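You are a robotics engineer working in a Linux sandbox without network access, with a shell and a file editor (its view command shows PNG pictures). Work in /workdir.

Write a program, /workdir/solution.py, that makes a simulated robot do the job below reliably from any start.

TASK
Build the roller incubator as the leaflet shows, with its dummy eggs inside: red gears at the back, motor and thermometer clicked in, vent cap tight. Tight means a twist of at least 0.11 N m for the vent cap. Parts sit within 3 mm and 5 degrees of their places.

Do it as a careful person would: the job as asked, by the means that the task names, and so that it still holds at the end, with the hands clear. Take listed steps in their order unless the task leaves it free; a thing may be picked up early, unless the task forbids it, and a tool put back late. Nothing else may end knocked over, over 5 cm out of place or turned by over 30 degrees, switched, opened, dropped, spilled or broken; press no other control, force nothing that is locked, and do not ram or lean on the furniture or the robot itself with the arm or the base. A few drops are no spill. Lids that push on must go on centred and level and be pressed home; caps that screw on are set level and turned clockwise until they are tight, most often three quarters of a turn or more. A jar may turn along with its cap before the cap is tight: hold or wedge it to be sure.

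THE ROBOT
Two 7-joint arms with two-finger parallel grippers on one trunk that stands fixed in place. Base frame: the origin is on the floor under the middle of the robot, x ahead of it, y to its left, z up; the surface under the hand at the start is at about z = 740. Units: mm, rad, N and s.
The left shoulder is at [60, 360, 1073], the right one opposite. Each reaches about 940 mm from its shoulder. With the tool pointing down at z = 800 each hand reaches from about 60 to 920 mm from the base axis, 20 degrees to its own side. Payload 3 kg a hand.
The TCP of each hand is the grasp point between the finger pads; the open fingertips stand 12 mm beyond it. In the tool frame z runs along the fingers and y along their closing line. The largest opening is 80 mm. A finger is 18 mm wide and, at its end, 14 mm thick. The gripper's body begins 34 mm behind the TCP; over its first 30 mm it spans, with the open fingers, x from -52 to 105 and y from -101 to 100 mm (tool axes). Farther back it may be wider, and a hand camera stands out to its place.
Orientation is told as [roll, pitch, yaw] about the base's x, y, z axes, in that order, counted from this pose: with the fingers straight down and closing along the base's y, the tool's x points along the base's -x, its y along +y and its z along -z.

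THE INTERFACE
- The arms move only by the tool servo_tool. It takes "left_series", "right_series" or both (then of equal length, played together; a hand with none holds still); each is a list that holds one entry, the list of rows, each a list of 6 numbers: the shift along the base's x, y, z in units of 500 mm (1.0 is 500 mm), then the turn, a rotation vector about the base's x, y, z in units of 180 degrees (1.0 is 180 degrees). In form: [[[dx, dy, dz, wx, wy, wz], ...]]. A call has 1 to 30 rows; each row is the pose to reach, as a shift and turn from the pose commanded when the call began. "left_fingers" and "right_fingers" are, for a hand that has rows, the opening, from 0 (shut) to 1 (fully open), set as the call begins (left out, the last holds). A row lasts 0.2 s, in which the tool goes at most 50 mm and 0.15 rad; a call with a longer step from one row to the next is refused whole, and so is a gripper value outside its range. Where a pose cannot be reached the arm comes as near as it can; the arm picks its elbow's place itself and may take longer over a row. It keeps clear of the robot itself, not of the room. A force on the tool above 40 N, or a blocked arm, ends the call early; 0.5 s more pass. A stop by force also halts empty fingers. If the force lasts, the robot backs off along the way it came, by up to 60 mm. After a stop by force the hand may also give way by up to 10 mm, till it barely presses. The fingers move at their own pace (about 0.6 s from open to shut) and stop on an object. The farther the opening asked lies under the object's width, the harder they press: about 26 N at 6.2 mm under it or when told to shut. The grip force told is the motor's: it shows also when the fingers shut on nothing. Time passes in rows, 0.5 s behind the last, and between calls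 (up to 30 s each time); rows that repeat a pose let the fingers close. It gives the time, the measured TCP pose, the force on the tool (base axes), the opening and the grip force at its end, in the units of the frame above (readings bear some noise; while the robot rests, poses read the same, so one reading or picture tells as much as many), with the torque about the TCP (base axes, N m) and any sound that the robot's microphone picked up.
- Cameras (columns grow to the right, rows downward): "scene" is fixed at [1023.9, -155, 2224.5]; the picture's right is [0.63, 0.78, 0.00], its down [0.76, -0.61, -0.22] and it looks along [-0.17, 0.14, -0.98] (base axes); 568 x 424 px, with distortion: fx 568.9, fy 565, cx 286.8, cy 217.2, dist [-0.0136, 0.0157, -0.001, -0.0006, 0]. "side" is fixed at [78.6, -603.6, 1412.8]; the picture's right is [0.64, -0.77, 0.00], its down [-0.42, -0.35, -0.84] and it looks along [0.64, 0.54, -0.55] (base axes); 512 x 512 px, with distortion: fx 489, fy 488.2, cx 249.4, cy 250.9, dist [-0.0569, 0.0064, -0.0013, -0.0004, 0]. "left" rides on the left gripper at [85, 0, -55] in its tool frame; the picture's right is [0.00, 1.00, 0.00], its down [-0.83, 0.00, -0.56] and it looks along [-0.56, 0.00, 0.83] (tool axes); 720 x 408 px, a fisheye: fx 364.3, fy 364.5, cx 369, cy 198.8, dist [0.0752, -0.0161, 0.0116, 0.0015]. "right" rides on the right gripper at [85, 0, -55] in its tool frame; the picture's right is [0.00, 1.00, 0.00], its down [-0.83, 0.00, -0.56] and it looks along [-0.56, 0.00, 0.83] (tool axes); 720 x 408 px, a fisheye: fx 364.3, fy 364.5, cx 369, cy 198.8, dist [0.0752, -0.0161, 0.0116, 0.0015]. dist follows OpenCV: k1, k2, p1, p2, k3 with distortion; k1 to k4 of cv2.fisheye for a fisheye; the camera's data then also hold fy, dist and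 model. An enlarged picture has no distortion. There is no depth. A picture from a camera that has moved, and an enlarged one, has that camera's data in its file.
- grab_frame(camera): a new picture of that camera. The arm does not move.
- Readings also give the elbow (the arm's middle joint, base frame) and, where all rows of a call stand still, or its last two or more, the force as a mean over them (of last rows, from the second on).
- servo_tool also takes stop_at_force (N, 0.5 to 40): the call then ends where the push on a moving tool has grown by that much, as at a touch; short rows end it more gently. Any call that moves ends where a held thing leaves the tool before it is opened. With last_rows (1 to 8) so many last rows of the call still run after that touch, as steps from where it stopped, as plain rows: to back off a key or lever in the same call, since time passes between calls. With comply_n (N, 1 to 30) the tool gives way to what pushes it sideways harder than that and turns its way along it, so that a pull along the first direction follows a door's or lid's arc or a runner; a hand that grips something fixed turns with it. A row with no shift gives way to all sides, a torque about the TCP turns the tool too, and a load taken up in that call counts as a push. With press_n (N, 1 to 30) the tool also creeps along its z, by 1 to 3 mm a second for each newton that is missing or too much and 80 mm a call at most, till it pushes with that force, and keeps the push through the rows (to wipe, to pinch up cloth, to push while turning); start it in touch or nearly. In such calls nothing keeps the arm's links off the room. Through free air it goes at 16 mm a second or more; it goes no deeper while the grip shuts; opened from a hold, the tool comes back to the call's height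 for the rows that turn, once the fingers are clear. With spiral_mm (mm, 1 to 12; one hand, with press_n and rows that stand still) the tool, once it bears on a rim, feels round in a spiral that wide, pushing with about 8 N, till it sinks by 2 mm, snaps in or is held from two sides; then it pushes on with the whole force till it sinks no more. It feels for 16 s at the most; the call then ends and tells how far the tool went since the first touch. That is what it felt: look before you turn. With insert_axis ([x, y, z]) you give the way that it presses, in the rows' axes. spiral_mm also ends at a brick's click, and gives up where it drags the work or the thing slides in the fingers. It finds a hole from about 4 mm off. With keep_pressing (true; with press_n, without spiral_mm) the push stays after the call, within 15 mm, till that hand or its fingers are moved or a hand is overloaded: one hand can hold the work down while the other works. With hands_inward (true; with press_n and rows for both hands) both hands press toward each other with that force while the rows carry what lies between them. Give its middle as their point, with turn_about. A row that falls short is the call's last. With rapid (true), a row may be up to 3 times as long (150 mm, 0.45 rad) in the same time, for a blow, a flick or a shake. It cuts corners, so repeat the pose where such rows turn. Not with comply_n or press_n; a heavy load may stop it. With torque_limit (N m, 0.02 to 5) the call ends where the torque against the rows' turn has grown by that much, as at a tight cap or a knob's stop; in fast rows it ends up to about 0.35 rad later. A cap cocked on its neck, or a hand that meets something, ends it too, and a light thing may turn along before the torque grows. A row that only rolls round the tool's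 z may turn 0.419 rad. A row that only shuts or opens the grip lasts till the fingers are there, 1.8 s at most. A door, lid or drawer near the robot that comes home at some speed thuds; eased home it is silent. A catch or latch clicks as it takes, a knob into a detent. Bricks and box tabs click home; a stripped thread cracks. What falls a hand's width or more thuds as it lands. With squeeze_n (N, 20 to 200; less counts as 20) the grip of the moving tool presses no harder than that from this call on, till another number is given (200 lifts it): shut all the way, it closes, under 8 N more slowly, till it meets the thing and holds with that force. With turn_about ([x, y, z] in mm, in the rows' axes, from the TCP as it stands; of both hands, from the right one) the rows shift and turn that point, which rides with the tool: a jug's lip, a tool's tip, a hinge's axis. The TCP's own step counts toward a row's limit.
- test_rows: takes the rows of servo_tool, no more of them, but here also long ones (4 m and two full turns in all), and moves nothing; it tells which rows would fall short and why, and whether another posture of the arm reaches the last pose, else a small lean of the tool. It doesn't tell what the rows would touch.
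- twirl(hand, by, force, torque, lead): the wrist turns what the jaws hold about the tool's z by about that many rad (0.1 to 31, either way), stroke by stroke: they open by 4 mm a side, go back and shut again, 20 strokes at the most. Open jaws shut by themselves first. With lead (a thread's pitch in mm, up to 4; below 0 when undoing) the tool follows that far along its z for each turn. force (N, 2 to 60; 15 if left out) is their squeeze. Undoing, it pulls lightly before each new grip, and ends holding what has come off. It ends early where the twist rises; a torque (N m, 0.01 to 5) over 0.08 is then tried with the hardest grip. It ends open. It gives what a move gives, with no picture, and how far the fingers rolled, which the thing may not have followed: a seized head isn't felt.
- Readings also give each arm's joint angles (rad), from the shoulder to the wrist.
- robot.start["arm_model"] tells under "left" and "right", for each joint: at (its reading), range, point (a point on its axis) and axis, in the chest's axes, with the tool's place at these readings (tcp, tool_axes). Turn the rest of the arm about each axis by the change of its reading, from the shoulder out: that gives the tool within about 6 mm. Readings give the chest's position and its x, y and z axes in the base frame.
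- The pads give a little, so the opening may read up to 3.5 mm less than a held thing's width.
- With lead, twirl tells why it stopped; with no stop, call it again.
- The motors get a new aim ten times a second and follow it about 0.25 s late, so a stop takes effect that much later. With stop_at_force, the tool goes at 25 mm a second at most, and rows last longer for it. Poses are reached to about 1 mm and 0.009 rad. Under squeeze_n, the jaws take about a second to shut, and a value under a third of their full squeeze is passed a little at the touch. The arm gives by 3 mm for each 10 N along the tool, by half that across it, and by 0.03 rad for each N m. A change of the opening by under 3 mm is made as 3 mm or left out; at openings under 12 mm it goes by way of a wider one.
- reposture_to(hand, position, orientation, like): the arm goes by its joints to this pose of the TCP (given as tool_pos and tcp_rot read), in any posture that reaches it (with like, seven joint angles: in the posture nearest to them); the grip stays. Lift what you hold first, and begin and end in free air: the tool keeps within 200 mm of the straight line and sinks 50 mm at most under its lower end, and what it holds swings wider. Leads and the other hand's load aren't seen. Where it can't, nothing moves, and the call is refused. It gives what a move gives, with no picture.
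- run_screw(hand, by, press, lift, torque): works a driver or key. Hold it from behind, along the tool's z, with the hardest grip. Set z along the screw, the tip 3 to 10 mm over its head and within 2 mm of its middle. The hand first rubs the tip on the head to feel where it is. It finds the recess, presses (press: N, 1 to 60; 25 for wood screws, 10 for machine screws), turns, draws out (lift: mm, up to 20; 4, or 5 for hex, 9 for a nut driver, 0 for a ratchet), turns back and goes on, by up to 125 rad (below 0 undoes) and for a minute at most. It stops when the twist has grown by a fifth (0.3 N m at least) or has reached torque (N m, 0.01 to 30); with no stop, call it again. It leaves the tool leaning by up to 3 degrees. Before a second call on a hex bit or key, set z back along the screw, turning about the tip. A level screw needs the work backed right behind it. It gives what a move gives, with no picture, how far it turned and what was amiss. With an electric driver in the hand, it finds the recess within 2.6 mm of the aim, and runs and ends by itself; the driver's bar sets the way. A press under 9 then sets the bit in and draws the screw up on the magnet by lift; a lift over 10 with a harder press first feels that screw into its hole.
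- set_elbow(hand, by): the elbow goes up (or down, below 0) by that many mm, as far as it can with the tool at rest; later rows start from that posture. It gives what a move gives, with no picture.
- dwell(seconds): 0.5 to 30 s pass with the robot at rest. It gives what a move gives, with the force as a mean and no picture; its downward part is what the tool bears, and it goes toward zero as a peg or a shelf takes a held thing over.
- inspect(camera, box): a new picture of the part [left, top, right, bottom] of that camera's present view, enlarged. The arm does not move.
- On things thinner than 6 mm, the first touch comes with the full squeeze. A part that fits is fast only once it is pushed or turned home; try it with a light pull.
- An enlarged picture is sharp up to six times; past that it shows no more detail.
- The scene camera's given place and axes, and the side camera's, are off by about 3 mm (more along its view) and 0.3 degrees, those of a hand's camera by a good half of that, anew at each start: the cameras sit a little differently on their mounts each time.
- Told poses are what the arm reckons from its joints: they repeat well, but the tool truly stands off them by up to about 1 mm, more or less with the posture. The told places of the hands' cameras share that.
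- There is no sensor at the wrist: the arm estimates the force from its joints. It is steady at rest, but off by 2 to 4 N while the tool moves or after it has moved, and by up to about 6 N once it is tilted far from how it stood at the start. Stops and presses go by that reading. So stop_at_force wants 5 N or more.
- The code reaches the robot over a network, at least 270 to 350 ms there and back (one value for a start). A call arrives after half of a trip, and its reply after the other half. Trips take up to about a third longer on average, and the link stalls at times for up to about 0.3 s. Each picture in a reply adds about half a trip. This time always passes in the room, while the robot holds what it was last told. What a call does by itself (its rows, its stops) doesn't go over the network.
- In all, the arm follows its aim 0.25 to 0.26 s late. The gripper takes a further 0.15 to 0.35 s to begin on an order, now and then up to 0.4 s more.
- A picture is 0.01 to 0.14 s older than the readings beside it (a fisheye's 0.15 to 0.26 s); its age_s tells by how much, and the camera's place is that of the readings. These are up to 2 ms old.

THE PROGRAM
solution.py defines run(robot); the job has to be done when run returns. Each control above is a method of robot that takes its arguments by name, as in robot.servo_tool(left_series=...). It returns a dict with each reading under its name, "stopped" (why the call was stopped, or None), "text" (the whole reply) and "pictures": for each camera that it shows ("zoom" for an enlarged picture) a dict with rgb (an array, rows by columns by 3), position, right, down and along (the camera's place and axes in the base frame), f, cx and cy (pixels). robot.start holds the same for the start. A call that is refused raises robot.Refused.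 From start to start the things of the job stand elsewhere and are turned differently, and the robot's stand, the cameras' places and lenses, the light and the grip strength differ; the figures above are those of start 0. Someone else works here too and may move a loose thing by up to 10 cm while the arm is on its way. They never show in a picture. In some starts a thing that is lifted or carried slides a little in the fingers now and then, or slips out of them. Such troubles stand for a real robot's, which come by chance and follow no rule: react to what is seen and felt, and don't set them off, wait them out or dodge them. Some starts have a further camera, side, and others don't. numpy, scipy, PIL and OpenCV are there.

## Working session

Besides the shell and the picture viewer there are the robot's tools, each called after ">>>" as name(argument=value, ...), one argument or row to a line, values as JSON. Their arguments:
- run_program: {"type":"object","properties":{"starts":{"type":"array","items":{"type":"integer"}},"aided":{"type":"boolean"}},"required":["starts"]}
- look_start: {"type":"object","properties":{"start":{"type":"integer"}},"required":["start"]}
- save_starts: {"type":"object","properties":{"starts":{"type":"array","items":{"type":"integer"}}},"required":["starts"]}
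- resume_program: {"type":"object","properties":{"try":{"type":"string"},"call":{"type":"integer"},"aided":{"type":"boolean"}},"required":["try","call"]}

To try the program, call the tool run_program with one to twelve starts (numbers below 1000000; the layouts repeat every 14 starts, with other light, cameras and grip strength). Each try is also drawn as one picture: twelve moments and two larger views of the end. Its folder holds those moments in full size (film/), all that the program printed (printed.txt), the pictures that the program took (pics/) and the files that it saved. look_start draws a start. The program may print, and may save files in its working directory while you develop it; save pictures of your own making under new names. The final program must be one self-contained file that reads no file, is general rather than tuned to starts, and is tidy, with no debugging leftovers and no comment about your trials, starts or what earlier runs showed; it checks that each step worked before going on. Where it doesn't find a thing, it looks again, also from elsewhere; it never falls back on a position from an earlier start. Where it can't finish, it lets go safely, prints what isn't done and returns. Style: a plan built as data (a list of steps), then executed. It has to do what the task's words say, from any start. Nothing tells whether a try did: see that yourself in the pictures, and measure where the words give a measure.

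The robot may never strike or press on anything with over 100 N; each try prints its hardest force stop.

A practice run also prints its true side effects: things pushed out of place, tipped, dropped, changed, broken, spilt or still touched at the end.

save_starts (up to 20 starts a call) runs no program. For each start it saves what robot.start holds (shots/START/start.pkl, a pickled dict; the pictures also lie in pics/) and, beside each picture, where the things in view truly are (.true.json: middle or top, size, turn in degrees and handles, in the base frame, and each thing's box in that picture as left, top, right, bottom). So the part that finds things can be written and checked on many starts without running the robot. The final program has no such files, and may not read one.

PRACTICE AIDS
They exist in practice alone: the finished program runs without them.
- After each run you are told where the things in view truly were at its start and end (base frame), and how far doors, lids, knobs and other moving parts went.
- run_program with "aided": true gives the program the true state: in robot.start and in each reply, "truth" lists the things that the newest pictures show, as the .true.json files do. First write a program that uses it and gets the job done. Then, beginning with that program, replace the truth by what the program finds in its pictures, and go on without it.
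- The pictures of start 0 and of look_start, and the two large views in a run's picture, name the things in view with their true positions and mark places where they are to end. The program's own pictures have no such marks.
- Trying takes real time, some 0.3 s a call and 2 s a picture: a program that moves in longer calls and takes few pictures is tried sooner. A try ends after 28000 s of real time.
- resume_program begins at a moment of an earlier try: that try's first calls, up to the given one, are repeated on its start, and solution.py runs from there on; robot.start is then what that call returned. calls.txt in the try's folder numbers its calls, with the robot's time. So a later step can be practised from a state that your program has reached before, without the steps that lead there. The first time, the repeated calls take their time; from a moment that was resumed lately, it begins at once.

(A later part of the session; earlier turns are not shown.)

View /workdir/runs/003_start12/film.png

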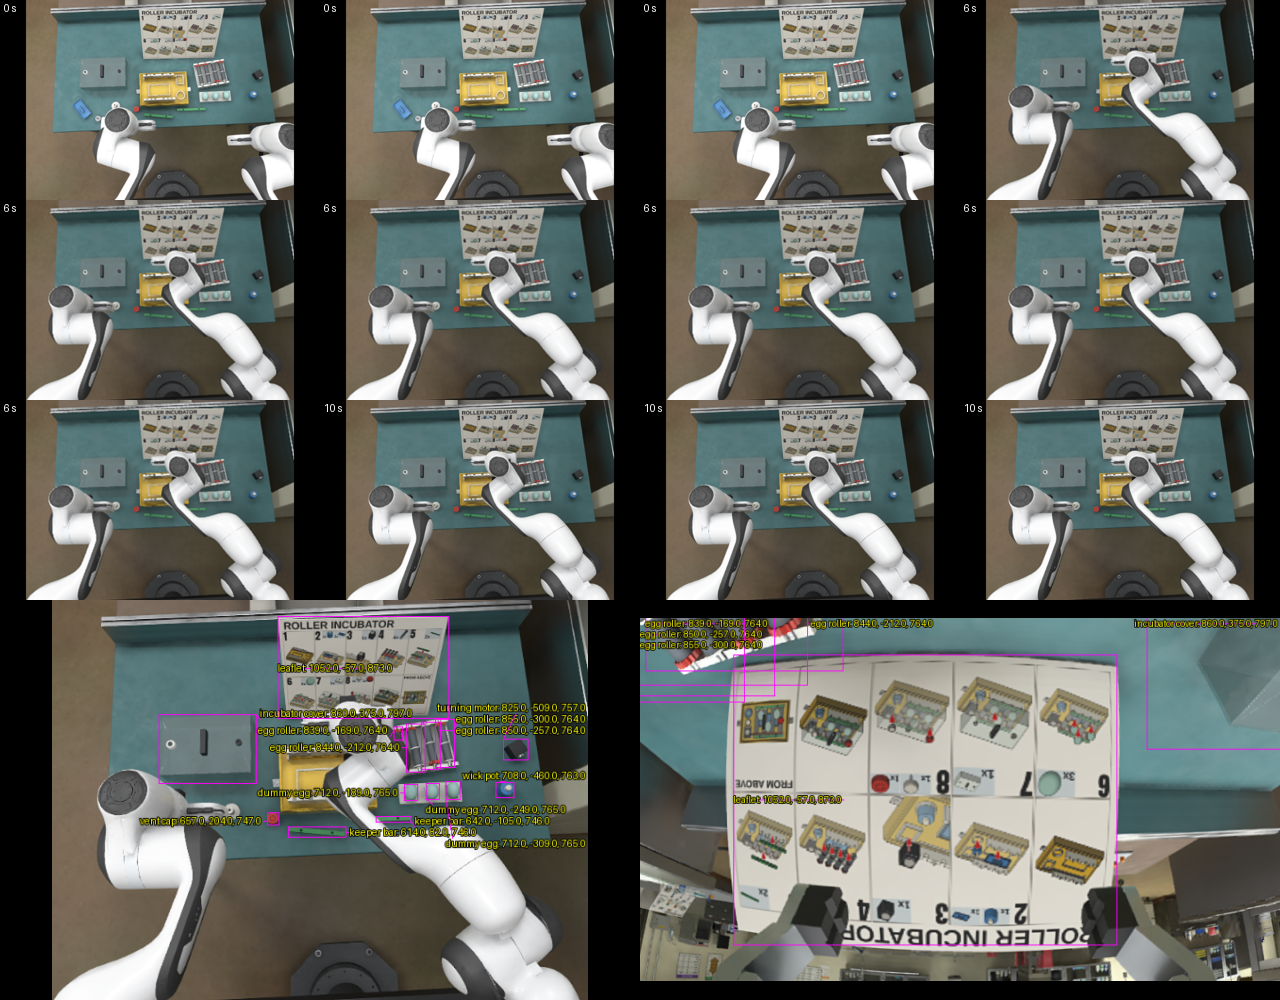

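```bash
cd /workdir; cat > solution.py <<'E'
import numpy as np, cv2, pickle
from scipy.spatial.transform import Rotation as Rot
def run(robot):
    st=dict(robot.start)
    def save(name,p):
        cv2.imwrite(name+'.png',p['rgb'][::-1,::-1,::-1])
    def move(h,pos,rpy):
        nonlocal st
        p0=np.array(st[h+'_tool_pos']); r0=Rot.from_euler('xyz',st[h+'_tcp_rot'])
        d=np.array(pos)-p0; w=(Rot.from_euler('xyz',rpy)*r0.inv()).as_rotvec()
        n=int(max(np.linalg.norm(d)/45,np.linalg.norm(w)/0.13))+1
        rows=[list(d*(i+1)/n/500)+list(w*(i+1)/n/np.pi) for i in range(n)]
        r=robot.servo_tool(**{h+'_series':[rows]})
        st=r
    move('left',[600,350,1084],[0,0,0])
    move('right',[850,0,1000],[0,-0.5,0])
    for i,x in enumerate([485,400,305,215,140]):
        r=robot.inspect(camera='right',box=[x-60,65,x+60,200]); save('p%d'%(i+6),r['pictures']['zoom'])
    move('right',[850,-50,1040],[0,-0.62,0])
    r=robot.grab_frame(camera='right'); save('leaf',r['pictures']['right'])
    for i,x in enumerate([520,445,365,280,205]):
        r=robot.inspect(camera='right',box=[x-60,130,x+60,270]); save('p%d'%(i+1),r['pictures']['zoom'])
E
```

```text
(no output)
```

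>>> run_program(
  starts=[12],
  aided=true,
)

```text
start 12: the program ran to its end; ended at 14 s after 14 calls; force stops 0; side effects: none; picture: runs/004_start12/film.png
truly, at the start (base frame, mm): water pan middle [672.0, 513.0, 750.0], turned 38.0 degrees; wick pot middle [708.0, -460.0, 763.0], turned 63.0 degrees; egg roller middle [839.0, -169.0, 764.0], turned -83.0 degrees; egg roller middle [844.0, -212.0, 764.0], turned -83.0 degrees; egg roller middle [850.0, -257.0, 764.0], turned -83.0 degrees; egg roller middle [855.0, -300.0, 764.0], turned -83.0 degrees; keeper bar middle [614.0, 82.0, 746.0], turned -98.0 degrees; keeper bar middle [642.0, -105.0, 746.0], turned 89.0 degrees; dummy egg middle [712.0, -189.0, 765.0], turned -90.0 degrees; dummy egg middle [712.0, -249.0, 765.0], turned -90.0 degrees; dummy egg middle [712.0, -309.0, 765.0], turned -90.0 degrees; incubator cover middle [860.0, 375.0, 797.0], turned -91.0 degrees; turning motor middle [825.0, -509.0, 757.0], turned -152.0 degrees; vent cap middle [657.0, 204.0, 747.0], turned -70.0 degrees; stem thermometer middle [613.0, 419.0, 760.0], turned 78.0 degrees; thermometer stand middle [683.0, 322.0, 756.0], turned -90.0 degrees
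truly, at the end (base frame, mm): water pan middle [672.0, 513.0, 750.0], turned 38.0 degrees; wick pot middle [708.0, -460.0, 763.0], turned 63.0 degrees; egg roller middle [839.0, -169.0, 764.0], turned -83.0 degrees; egg roller middle [844.0, -212.0, 764.0], turned -83.0 degrees; egg roller middle [850.0, -257.0, 764.0], turned -83.0 degrees; egg roller middle [855.0, -300.0, 764.0], turned -83.0 degrees; keeper bar middle [614.0, 82.0, 746.0], turned -98.0 degrees; keeper bar middle [642.0, -105.0, 746.0], turned 89.0 degrees; dummy egg middle [712.0, -189.0, 765.0], turned -90.0 degrees; dummy egg middle [712.0, -249.0, 765.0], turned -90.0 degrees; dummy egg middle [712.0, -309.0, 765.0], turned -90.0 degrees; incubator cover middle [860.0, 375.0, 797.0], turned -91.0 degrees; turning motor middle [825.0, -509.0, 757.0], turned -152.0 degrees; vent cap middle [657.0, 204.0, 747.0], turned -70.0 degrees; stem thermometer middle [613.0, 419.0, 760.0], turned 78.0 degrees; leaflet middle [1052.0, -57.0, 873.0], turned -91.0 degrees
```

```bash
cd /workdir; python3 -c "
import cv2,numpy as np
d='runs/004_start12/'
I=[cv2.imread(d+'p%d.png'%i) for i in range(1,11)]
print([i.shape for i in I])
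cv2.imwrite('pics/leafA.png',np.hstack(I[0:3]))
cv2.imwrite('pics/leafB.png',np.hstack(I[3:5]))
cv2.imwrite('pics/leafC.png',np.hstack(I[5:8]))
cv2.imwrite('pics/leafD.png',np.hstack(I[8:10]))
"
```

```text
[(720, 720, 3), (720, 720, 3), (720, 720, 3), (720, 720, 3), (720, 720, 3), (720, 720, 3), (720, 720, 3), (720, 720, 3), (720, 720, 3), (720, 720, 3)]
```

View /workdir/pics/leafA.png

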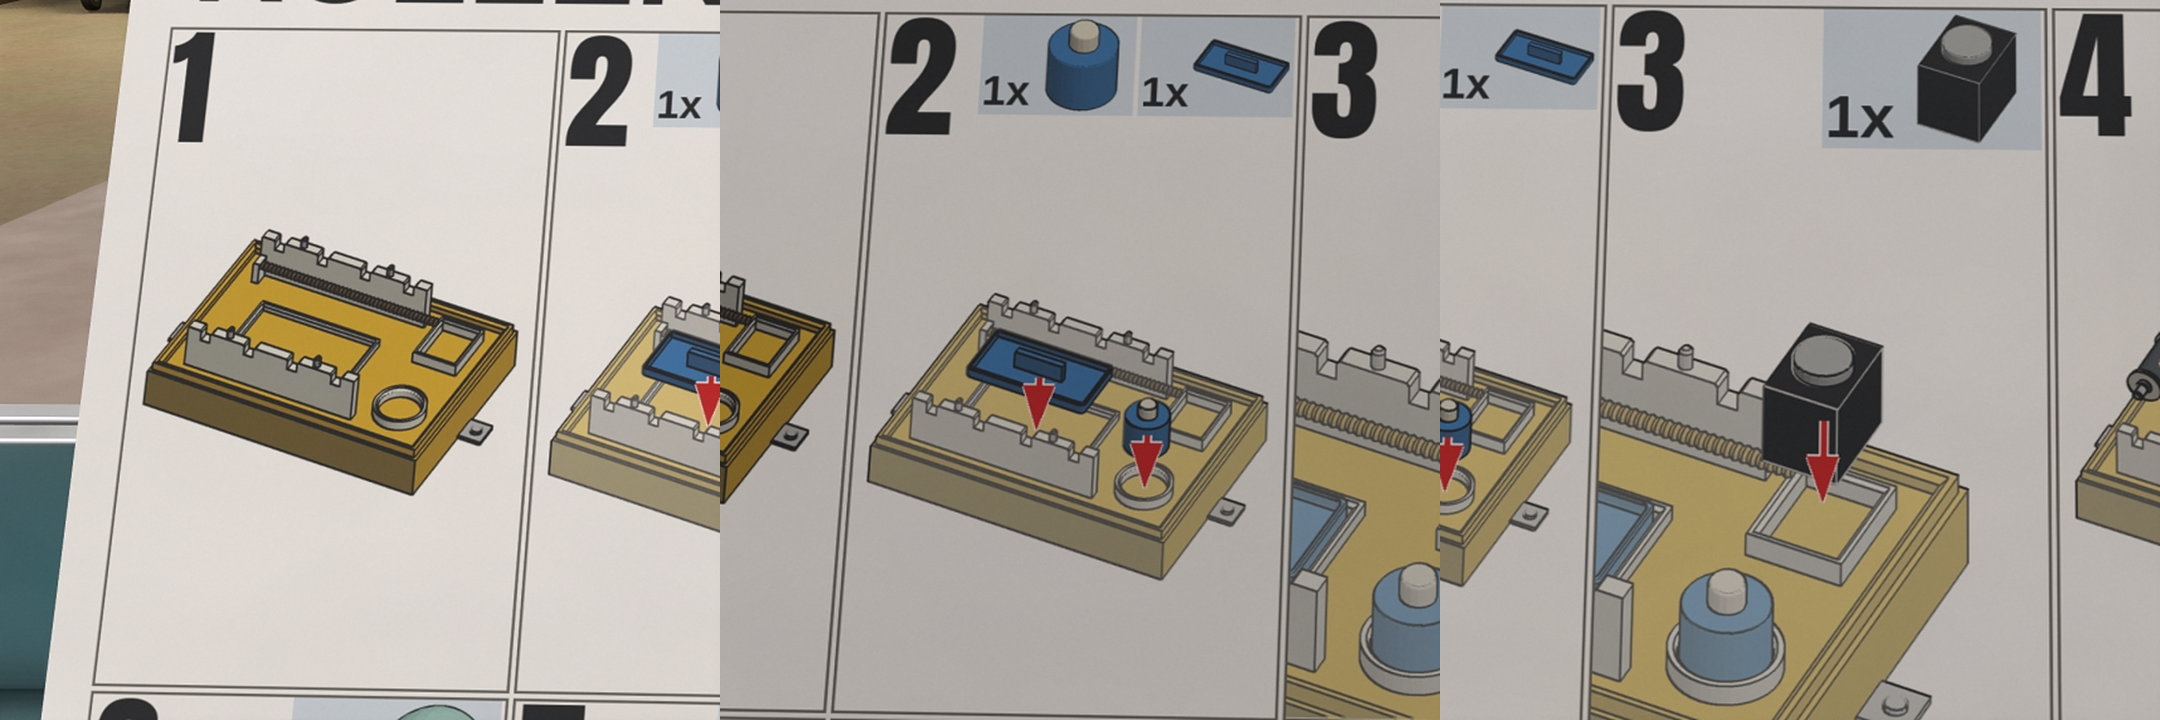

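View /workdir/pics/leafB.png

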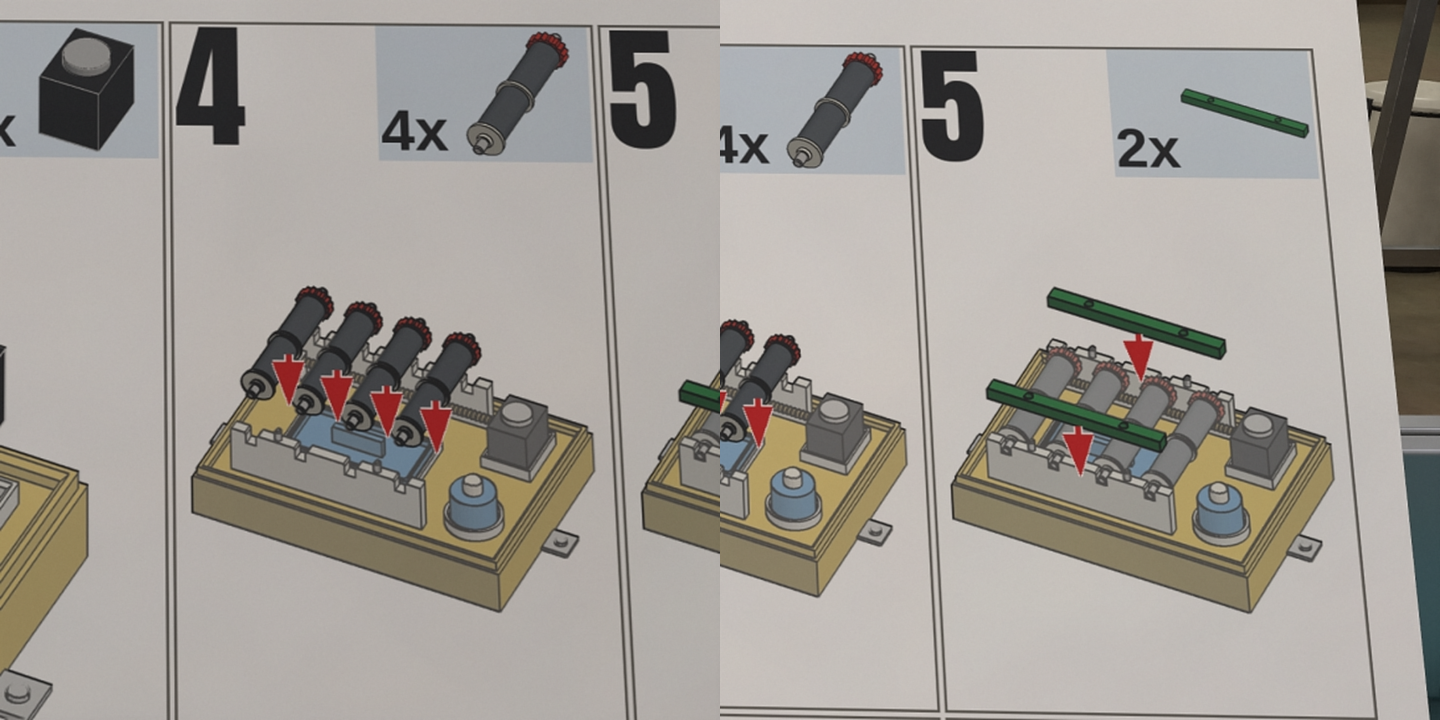

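View /workdir/pics/leafC.png

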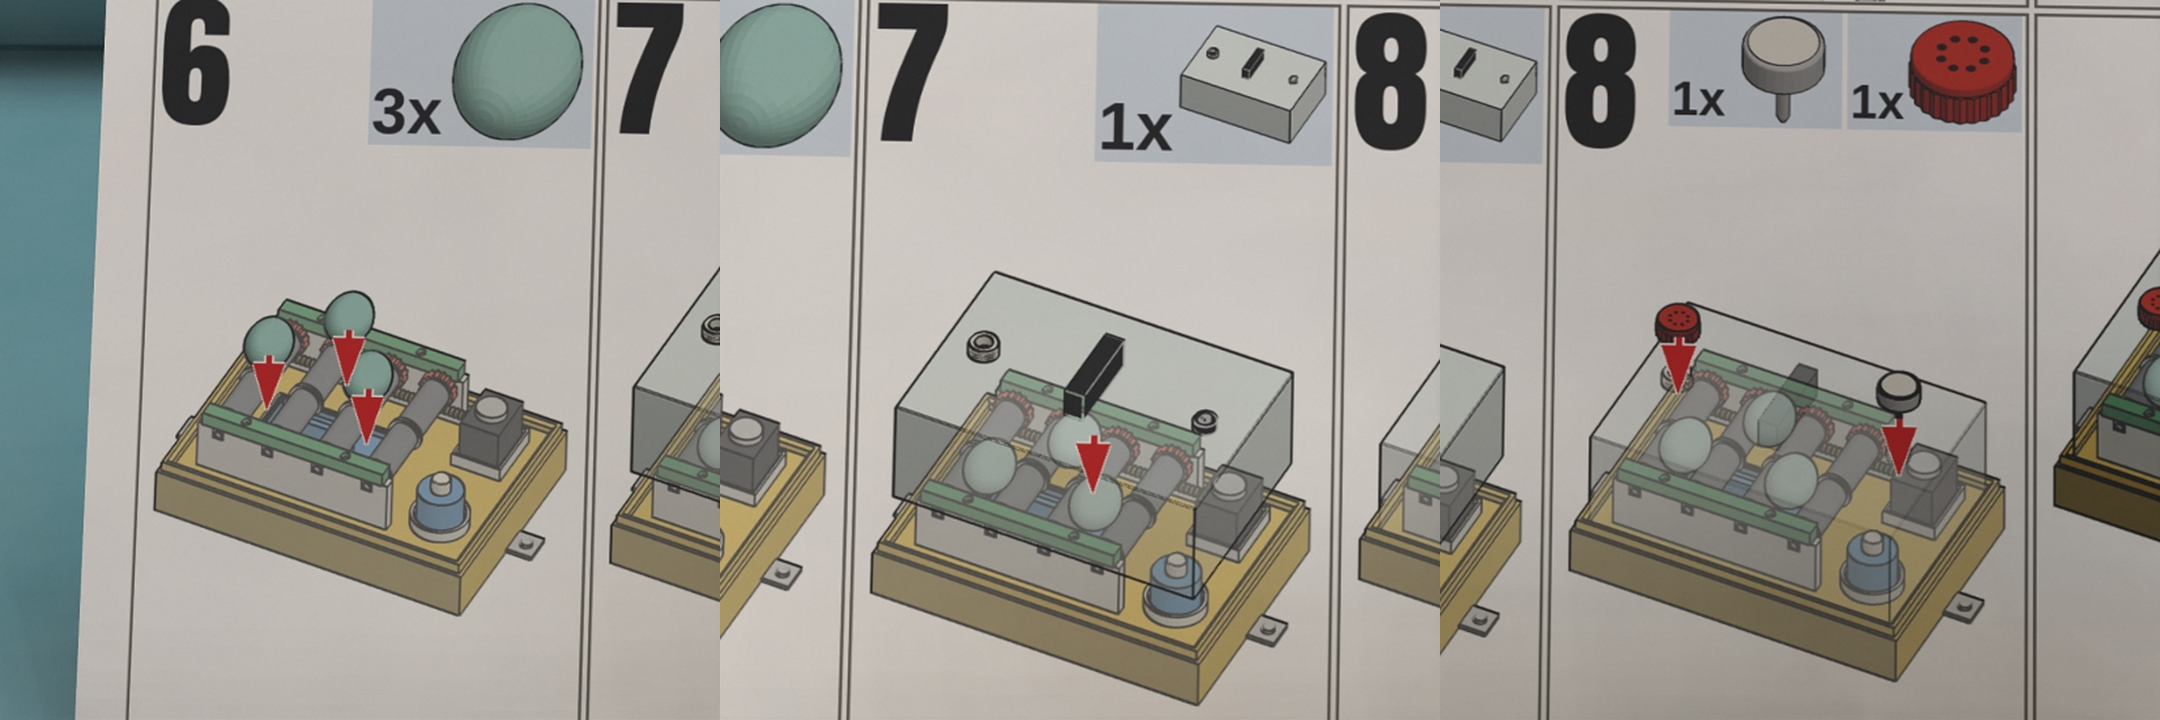

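View /workdir/pics/leafD.png

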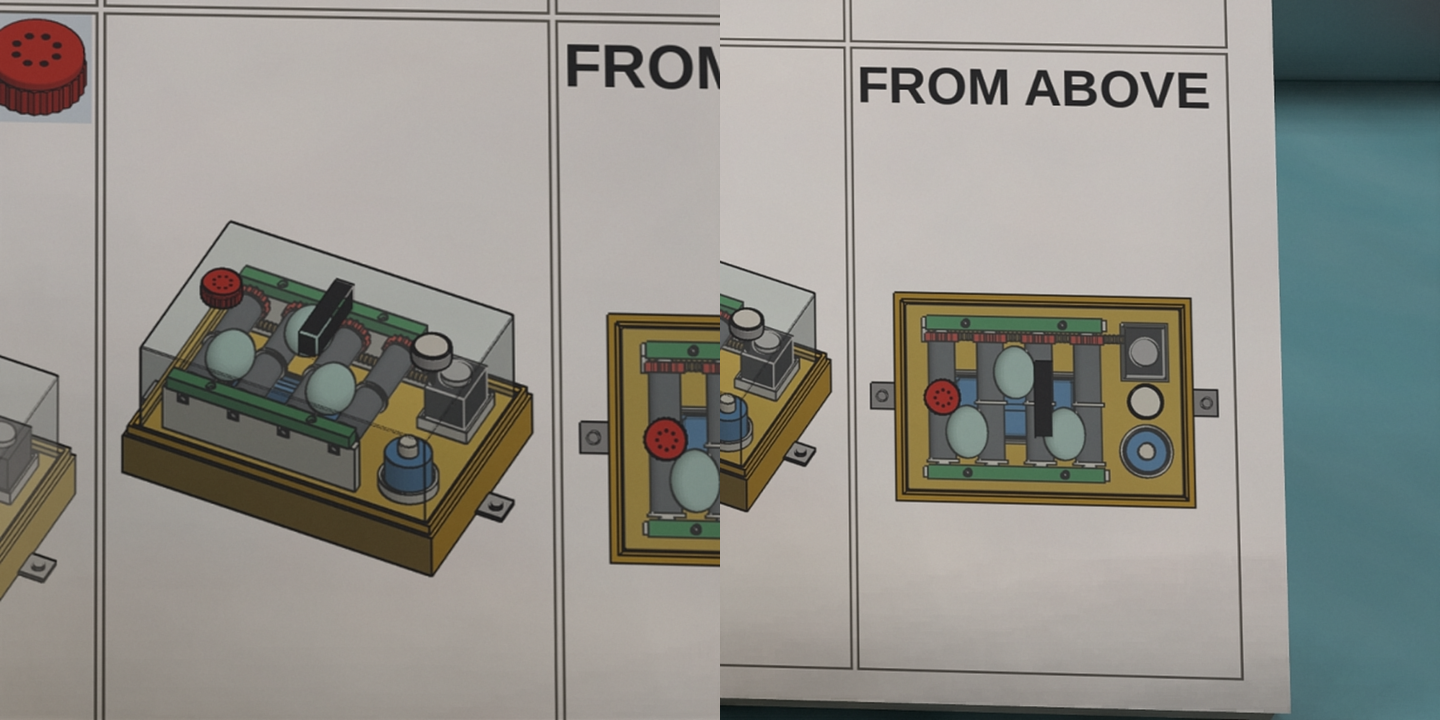

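```bash
mkdir -p /workdir/dev; cd /workdir; cat > dev/camlib.py <<'E'
import numpy as np, cv2
class Cam:
    def __init__(s,p):
        s.rgb=p['rgb']; s.pos=np.array(p['position'],float)
        A=np.array([p['right'],p['down'],p['along']],float)
        u,_,vt=np.linalg.svd(A); s.R=u@vt
        s.fx=p['f']; s.fy=p.get('fy',p['f']); s.cx=p['cx']; s.cy=p['cy']
        s.model=p.get('model'); s.dist=np.array(p.get('dist',[0]*5),float)
    def project(s,P):
        P=np.asarray(P,float); Q=(P-s.pos)@s.R.T
        z=np.maximum(Q[...,2],1e-6); x=Q[...,0]/z; y=Q[...,1]/z
        if s.model=='fisheye':
            r=np.hypot(Q[...,0],Q[...,1])+1e-12; t=np.arctan2(r,Q[...,2]); k=s.dist; t2=t*t
            td=t*(1+t2*(k[0]+t2*(k[1]+t2*(k[2]+t2*k[3])))); x=Q[...,0]/r*td; y=Q[...,1]/r*td
        elif s.model:
            k1,k2,p1,p2,k3=s.dist; r2=x*x+y*y; g=1+r2*(k1+r2*(k2+r2*k3))
            x,y=x*g+2*p1*x*y+p2*(r2+2*x*x), y*g+p1*(r2+2*y*y)+2*p2*x*y
        return np.stack([x*s.fx+s.cx,y*s.fy+s.cy],-1)
    def ray(s,uv):
        uv=np.asarray(uv,float); sh=uv.shape[:-1]; p=uv.reshape(-1,1,2)
        K=np.array([[s.fx,0,s.cx],[0,s.fy,s.cy],[0,0,1]])
        if s.model=='fisheye': n=cv2.fisheye.undistortPoints(p,K,s.dist)
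        else: n=cv2.undistortPoints(p,K,s.dist)
        n=n.reshape(-1,2); d=np.c_[n,np.ones(len(n))]@s.R
        return (d/np.linalg.norm(d,axis=1,keepdims=True)).reshape(*sh,3)
    def on(s,uv,z):
        d=s.ray(uv); return s.pos+d*((z-s.pos[2])/d[...,2:3])
    def ortho(s,c,z,w,h,res,yaw=0):
        # picture up = +x, picture left = +y
        u,v=np.meshgrid((np.arange(int(w/res))+.5)*res-w/2,(np.arange(int(h/res))+.5)*res-h/2)
        lx,ly=-v,-u; cs,sn=np.cos(yaw),np.sin(yaw)
        P=np.stack([c[0]+cs*lx-sn*ly,c[1]+sn*lx+cs*ly,np.full_like(u,z)],-1)
        m=s.project(P).astype(np.float32)
        return cv2.remap(s.rgb,m[...,0],m[...,1],cv2.INTER_CUBIC)
E
cat > tmp3.py <<'E'
import pickle,sys,numpy as np,cv2
sys.path.insert(0,'dev')
from camlib import *
ims=[]
for i in range(14):
    s=pickle.load(open(f'shots/{i}/start.pkl','rb'))
    c=Cam(s['pictures']['scene'])
    o=c.ortho((800,0),770,1300,650,2.0)
    hsv=cv2.cvtColor(o,cv2.COLOR_RGB2HSV)
    m=((hsv[...,0]>14)&(hsv[...,0]<35)&(hsv[...,1]>150)&(hsv[...,2]>110)).astype(np.uint8)
    m=cv2.morphologyEx(m,cv2.MORPH_CLOSE,np.ones((7,7)))
    cs,_=cv2.findContours(m,cv2.RETR_EXTERNAL,cv2.CHAIN_APPROX_NONE)
    r=cv2.minAreaRect(max(cs,key=cv2.contourArea))
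    print(i,round(800+325-r[0][1]*2),round(650-r[0][0]*2),np.round(np.array(r[1])*2),round(r[2],1))
    ims.append(o[...,::-1])
ims.append(ims[0]*0)
cv2.imwrite('pics/ortho.png',np.vstack([np.hstack(ims[i*3:i*3+3]) for i in range(5)]))
E
python3 tmp3.py
```

```text
0 761 51 [186. 260.] 89.4
1 757 44 [268. 188.] 0.0
2 767 45 [186. 271.] 89.6
3 761 99 [188. 270.] 90.0
4 767 39 [184. 274.] 90.0
5 765 42 [188. 264.] 90.0
6 765 49 [188. 262.] 90.0
7 765 93 [180. 270.] 90.0
8 769 150 [272. 188.] -0.0
9 758 -1 [186. 266.] 90.0
10 763 44 [188. 260.] 90.0
11 769 2 [266. 183.] 1.8
12 762 50 [186. 260.] 90.0
13 763 47 [180. 258.] 90.0
```

View /workdir/pics/ortho.png

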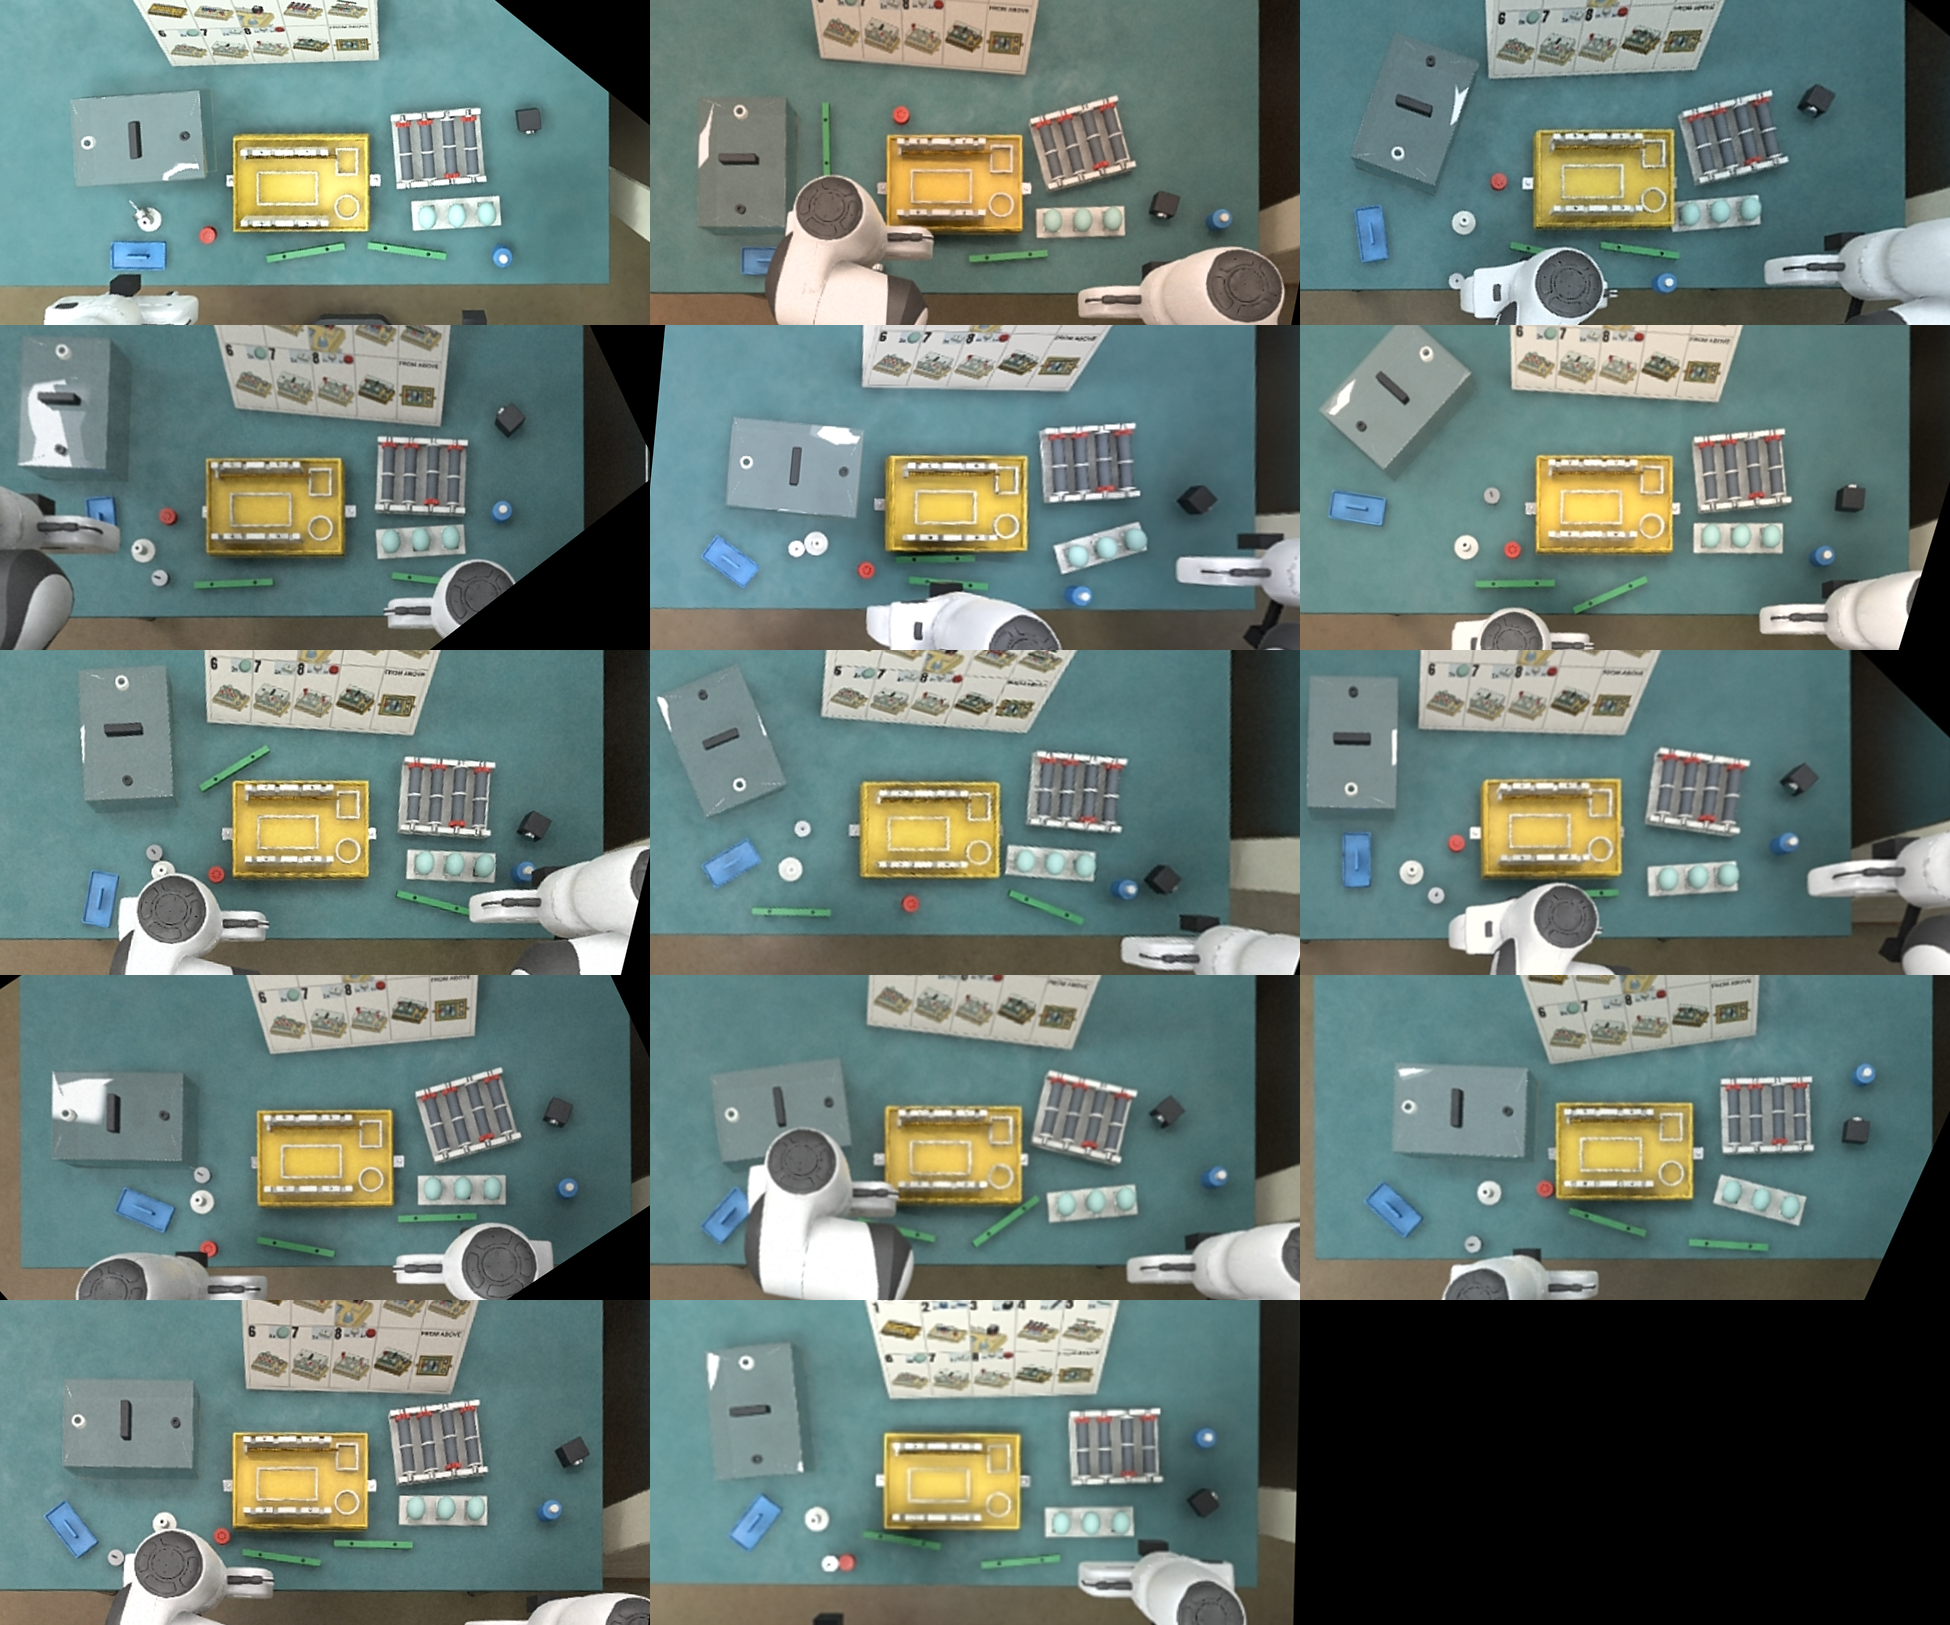

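```bash
cd /workdir; cat > dev/head.py <<'E'
import numpy as np, cv2, pickle, json
from scipy.spatial.transform import Rotation as Rot
R0=np.diag([-1.,1,-1])
def rpy(r=0,p=0,y=0): return Rot.from_euler('xyz',[r,p,y],degrees=True).as_matrix()@R0
CAMP=np.array([85,0,-55.]); CAMA=np.array([-0.5628,0,0.8266])
class D:
    def __init__(s,robot):
        s.r=robot; s.st=dict(robot.start); s.n=0
    def pose(s,h):
        return np.array(s.st[h+'_tool_pos']),Rot.from_euler('xyz',s.st[h+'_tcp_rot']).as_matrix()@R0
    def rows(s,h,pos,R,step=45,astep=0.13):
        p0,r0=s.pose(h)
        d=np.array(pos)-p0; w=Rot.from_matrix(R@r0.T).as_rotvec()
        n=int(max(np.linalg.norm(d)/step,np.linalg.norm(w)/astep))+1
        return [list(d*(i+1)/n/500)+list(w*(i+1)/n/np.pi) for i in range(n)]
    def move(s,h,pos,R,step=45,hold=1,**kw):
        rows=s.rows(h,pos,R,step); rows+=[rows[-1]]*hold
        r=s.r.servo_tool(**{h+'_series':[rows[:30]]},**kw); s.st=r
        p,Rn=s.pose(h)
        print('move',h,np.round(pos,1),'err',np.round(p-pos,1),np.round(np.degrees(Rot.from_matrix(Rn@R.T).as_rotvec()),2),'F',r[h+'_force'],'w',r[h+'_width'],r['stopped'],np.round(r[h+'_joint angles'],2))
        return r
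    def view(s,h,target,dist,R):
        c=np.array(target)-R@CAMA*dist
        s.move(h,c-R@CAMP,R)
    def save(s,name,p,h=None):
        cv2.imwrite(name+'.png',p['rgb'][:,:,::-1])
        p=dict(p)
        if h: p['tool']=s.pose(h); p['hand']=h; p['q']=s.st[h+'_joint angles']; p['width']=s.st[h+'_width']
        pickle.dump(p,open(name+'.pkl','wb'))
    def zoom(s,h,name,size=400,c=(369,204)):
        r=s.r.inspect(camera=h,box=[c[0]-size/2,c[1]-size/2,c[0]+size/2,c[1]+size/2]); s.save(name,r['pictures']['zoom'],h); return r
    def grab(s,h,name):
        r=s.r.grab_frame(camera=h); s.save(name,r['pictures'][h],h if h in('left','right') else None); return r
E
cat dev/head.py > solution.py; cat >> solution.py <<'E'
def run(robot):
    d=D(robot)
    d.move('right',[520,-400,1100],rpy())
    B=np.array([763,50,770.])
    k=0
    for (p,y) in [(34,0),(0,0),(-20,0),(0,-60),(0,-120),(0,70),(0,150)]:
        R=rpy(0,p,y)
        d.view('left',B,300,R)
        d.zoom('left','base%d'%k,380); k+=1
    d.move('left',[600,250,1050],rpy(0,0,70))
    for name,T,dist,size in [('therm',[613,419,760],180,140),('stand',[683,322,756],180,140),('cap',[657,204,747],180,120),('pan',[672,513,750],200,260),('bar',[614,82,746],220,330),('cover',[860,375,800],330,380)]:
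        for j,(p,y) in enumerate([(25 if name!='cover' else 10,0),(-20,0)]):
            d.view('left',T,dist,rpy(0,p,y)); d.zoom('left',name+str(j),size)
    d.move('left',[550,400,1100],rpy())
    for name,T,dist,size in [('motor',[825,-509,757],180,160),('pot',[708,-460,763],180,140),('egg',[712,-249,765],220,340),('roll',[847,-235,764],250,340)]:
        for j,(p,y) in enumerate([(10,0),(-20,0),(0,70)]):
            d.view('right',T,dist,rpy(0,p,y)); d.zoom('right',name+str(j),size)
E
```

```text
(no output)
```

>>> run_program(
  starts=[12],
  aided=true,
)

```text
start 12: the program ran to its end; ended at 89 s after 65 calls; force stops 0; side effects: none; picture: runs/005_start12/film.png
truly, at the start (base frame, mm): water pan middle [672.0, 513.0, 750.0], turned 38.0 degrees; wick pot middle [708.0, -460.0, 763.0], turned 63.0 degrees; egg roller middle [839.0, -169.0, 764.0], turned -83.0 degrees; egg roller middle [844.0, -212.0, 764.0], turned -83.0 degrees; egg roller middle [850.0, -257.0, 764.0], turned -83.0 degrees; egg roller middle [855.0, -300.0, 764.0], turned -83.0 degrees; keeper bar middle [614.0, 82.0, 746.0], turned -98.0 degrees; keeper bar middle [642.0, -105.0, 746.0], turned 89.0 degrees; dummy egg middle [712.0, -189.0, 765.0], turned -90.0 degrees; dummy egg middle [712.0, -249.0, 765.0], turned -90.0 degrees; dummy egg middle [712.0, -309.0, 765.0], turned -90.0 degrees; incubator cover middle [860.0, 375.0, 797.0], turned -91.0 degrees; turning motor middle [825.0, -509.0, 757.0], turned -152.0 degrees; vent cap middle [657.0, 204.0, 747.0], turned -70.0 degrees; stem thermometer middle [613.0, 419.0, 760.0], turned 78.0 degrees; thermometer stand middle [683.0, 322.0, 756.0], turned -90.0 degrees
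truly, at the end (base frame, mm): water pan middle [672.0, 513.0, 750.0], turned 38.0 degrees; wick pot middle [708.0, -460.0, 763.0], turned 63.0 degrees; egg roller middle [839.0, -169.0, 764.0], turned -83.0 degrees; egg roller middle [844.0, -212.0, 764.0], turned -83.0 degrees; egg roller middle [850.0, -257.0, 764.0], turned -83.0 degrees; egg roller middle [855.0, -300.0, 764.0], turned -83.0 degrees; keeper bar middle [614.0, 82.0, 746.0], turned -98.0 degrees; keeper bar middle [642.0, -105.0, 746.0], turned 89.0 degrees; dummy egg middle [712.0, -189.0, 765.0], turned -90.0 degrees; dummy egg middle [712.0, -249.0, 765.0], turned -90.0 degrees; dummy egg middle [712.0, -309.0, 765.0], turned -90.0 degrees; incubator cover middle [860.0, 375.0, 797.0], turned -91.0 degrees; turning motor middle [798.0, -463.0, 757.0], turned -150.0 degrees; vent cap middle [657.0, 204.0, 747.0], turned -70.0 degrees; stem thermometer middle [613.0, 419.0, 760.0], turned 78.0 degrees; roller holder middle [847.0, -235.0, 753.0], turned -83.0 degrees
.26  92.99] F [1.4, -0.4, 0.0] w 80.0 None [-0.55  1.62  1.92  1.57 -1.63  1.91 -3.64]
move left [534.1  82.  851.9] err [152.2  45.2 154.1] [-16.88  14.98  93.4 ] F [1.4, -0.3, -0.2] w 80.0 None [-0.55  1.62  1.92  1.57 -1.63  1.91 -3.64]
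move left [ 798.6  375.  1032. ] err [-112.3 -247.8  -26. ] [ 7.85 -7.86 94.31] F [1.5, -0.4, -0.2] w 80.0 None [-0.55  1.62  1.92  1.57 -1.63  1.91 -3.64]
move left [690.9 375.  970.2] err [  -4.6 -247.8   35.8] [-16.88  14.98  93.4 ] F [1.4, -0.6, -0.1] w 80.0 None [-0.55  1.62  1.92  1.57 -1.63  1.91 -3.64]
move left [ 550  400 1100] err [ 136.3 -272.8  -94. ] [-0.4  -0.24 94.54] F [1.6, -0.4, -0.2] w 80.0 None [-0.55  1.62  1.92  1.57 -1.63  1.91 -3.64]
move right [ 825.2 -509.   852.2] err [-7.9  2.8  5.6] [ 0.11 -0.6   0.1 ] F [0.7, -0.1, 0.5] w 80.0 None [-0.15  1.24 -0.09  0.6   0.06  1.47 -0.2 ]
move right [ 777.6 -509.   839.6] err [ 0.4  0.  -0.4] [ 0.16  0.4  -0.06] F [0.3, -1.0, 0.9] w 80.0 None [-0.21  0.74  0.    1.7   0.19  0.36 -0.37]
move right [ 819.4 -524.3  850.8] err [-0.9  0.2  0. ] [ 0.11 -0.04  0.3 ] F [1.4, 1.0, -0.5] w 80.0 None [-0.31  1.02  0.16  1.06 -0.16  1.08 -1.38]
move right [ 708.2 -460.   858.2] err [ 0.6 -0.2 -0.2] [-0.4  -0.2  -0.22] F [2.5, -1.3, -1.3] w 80.0 None [-0.1   0.67 -0.05  1.62  0.    1.02 -0.14]
move right [ 660.6 -460.   845.6] err [-0.6  0.1  0.6] [0.05 0.12 0.19] F [2.1, -1.0, 0.5] w 80.0 None [-0.25  0.46  0.09  2.23  0.16  0.12 -0.33]
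move right [ 702.4 -475.3  856.8] err [ 0.9 -0.2 -0.2] [ 0.12 -0.17  0.07] F [0.2, -1.3, 0.0] w 80.0 None [-0.41  0.61  0.26  1.8  -0.21  0.76 -1.27]
move right [ 695.8 -249.   896.7] err [-0.8  0.6 -0.1] [-0.    0.31  0.11] F [0.0, -2.1, -1.4] w 80.0 None [ 0.06  0.59  0.12  1.66 -0.04  1.07  0.19]
move right [ 632.1 -249.   870.9] err [ 0.5 -0.6 -0.5] [ 0.27  0.   -0.07] F [1.3, -1.3, 0.8] w 80.0 None [ 0.21  0.35 -0.05  2.32 -0.29  0.13  0.45]
move right [ 698.7 -285.5  891.9] err [ 0.1 -0.1  0.3] [-0.22  0.08 -0.21] F [1.3, -0.2, -1.6] w 80.0 None [-0.24  0.54  0.39  1.84 -0.27  0.82 -0.93]
move right [ 818.5 -235.   923. ] err [-0.5  0.7  0.3] [ 0.   -0.32  0.11] F [0.3, 0.2, -1.7] w 80.0 None [ 0.11  1.21  0.15  0.5  -0.11  1.61  0.18]
move right [ 742.8 -235.   887.5] err [ 0.  -0.3  0.3] [-0.   -0.11 -0.23] F [1.7, 0.9, -0.4] w 80.0 None [ 0.06  0.56  0.12  1.9  -0.33  0.36  0.44]
move right [ 827.9 -287.3  915.6] err [ 0.4 -0.4 -0.2] [0.08 0.22 0.3 ] F [-0.5, 0.5, -0.9] w 80.0 None [-0.15  0.95  0.42  1.07 -0.36  1.19 -0.98]
```

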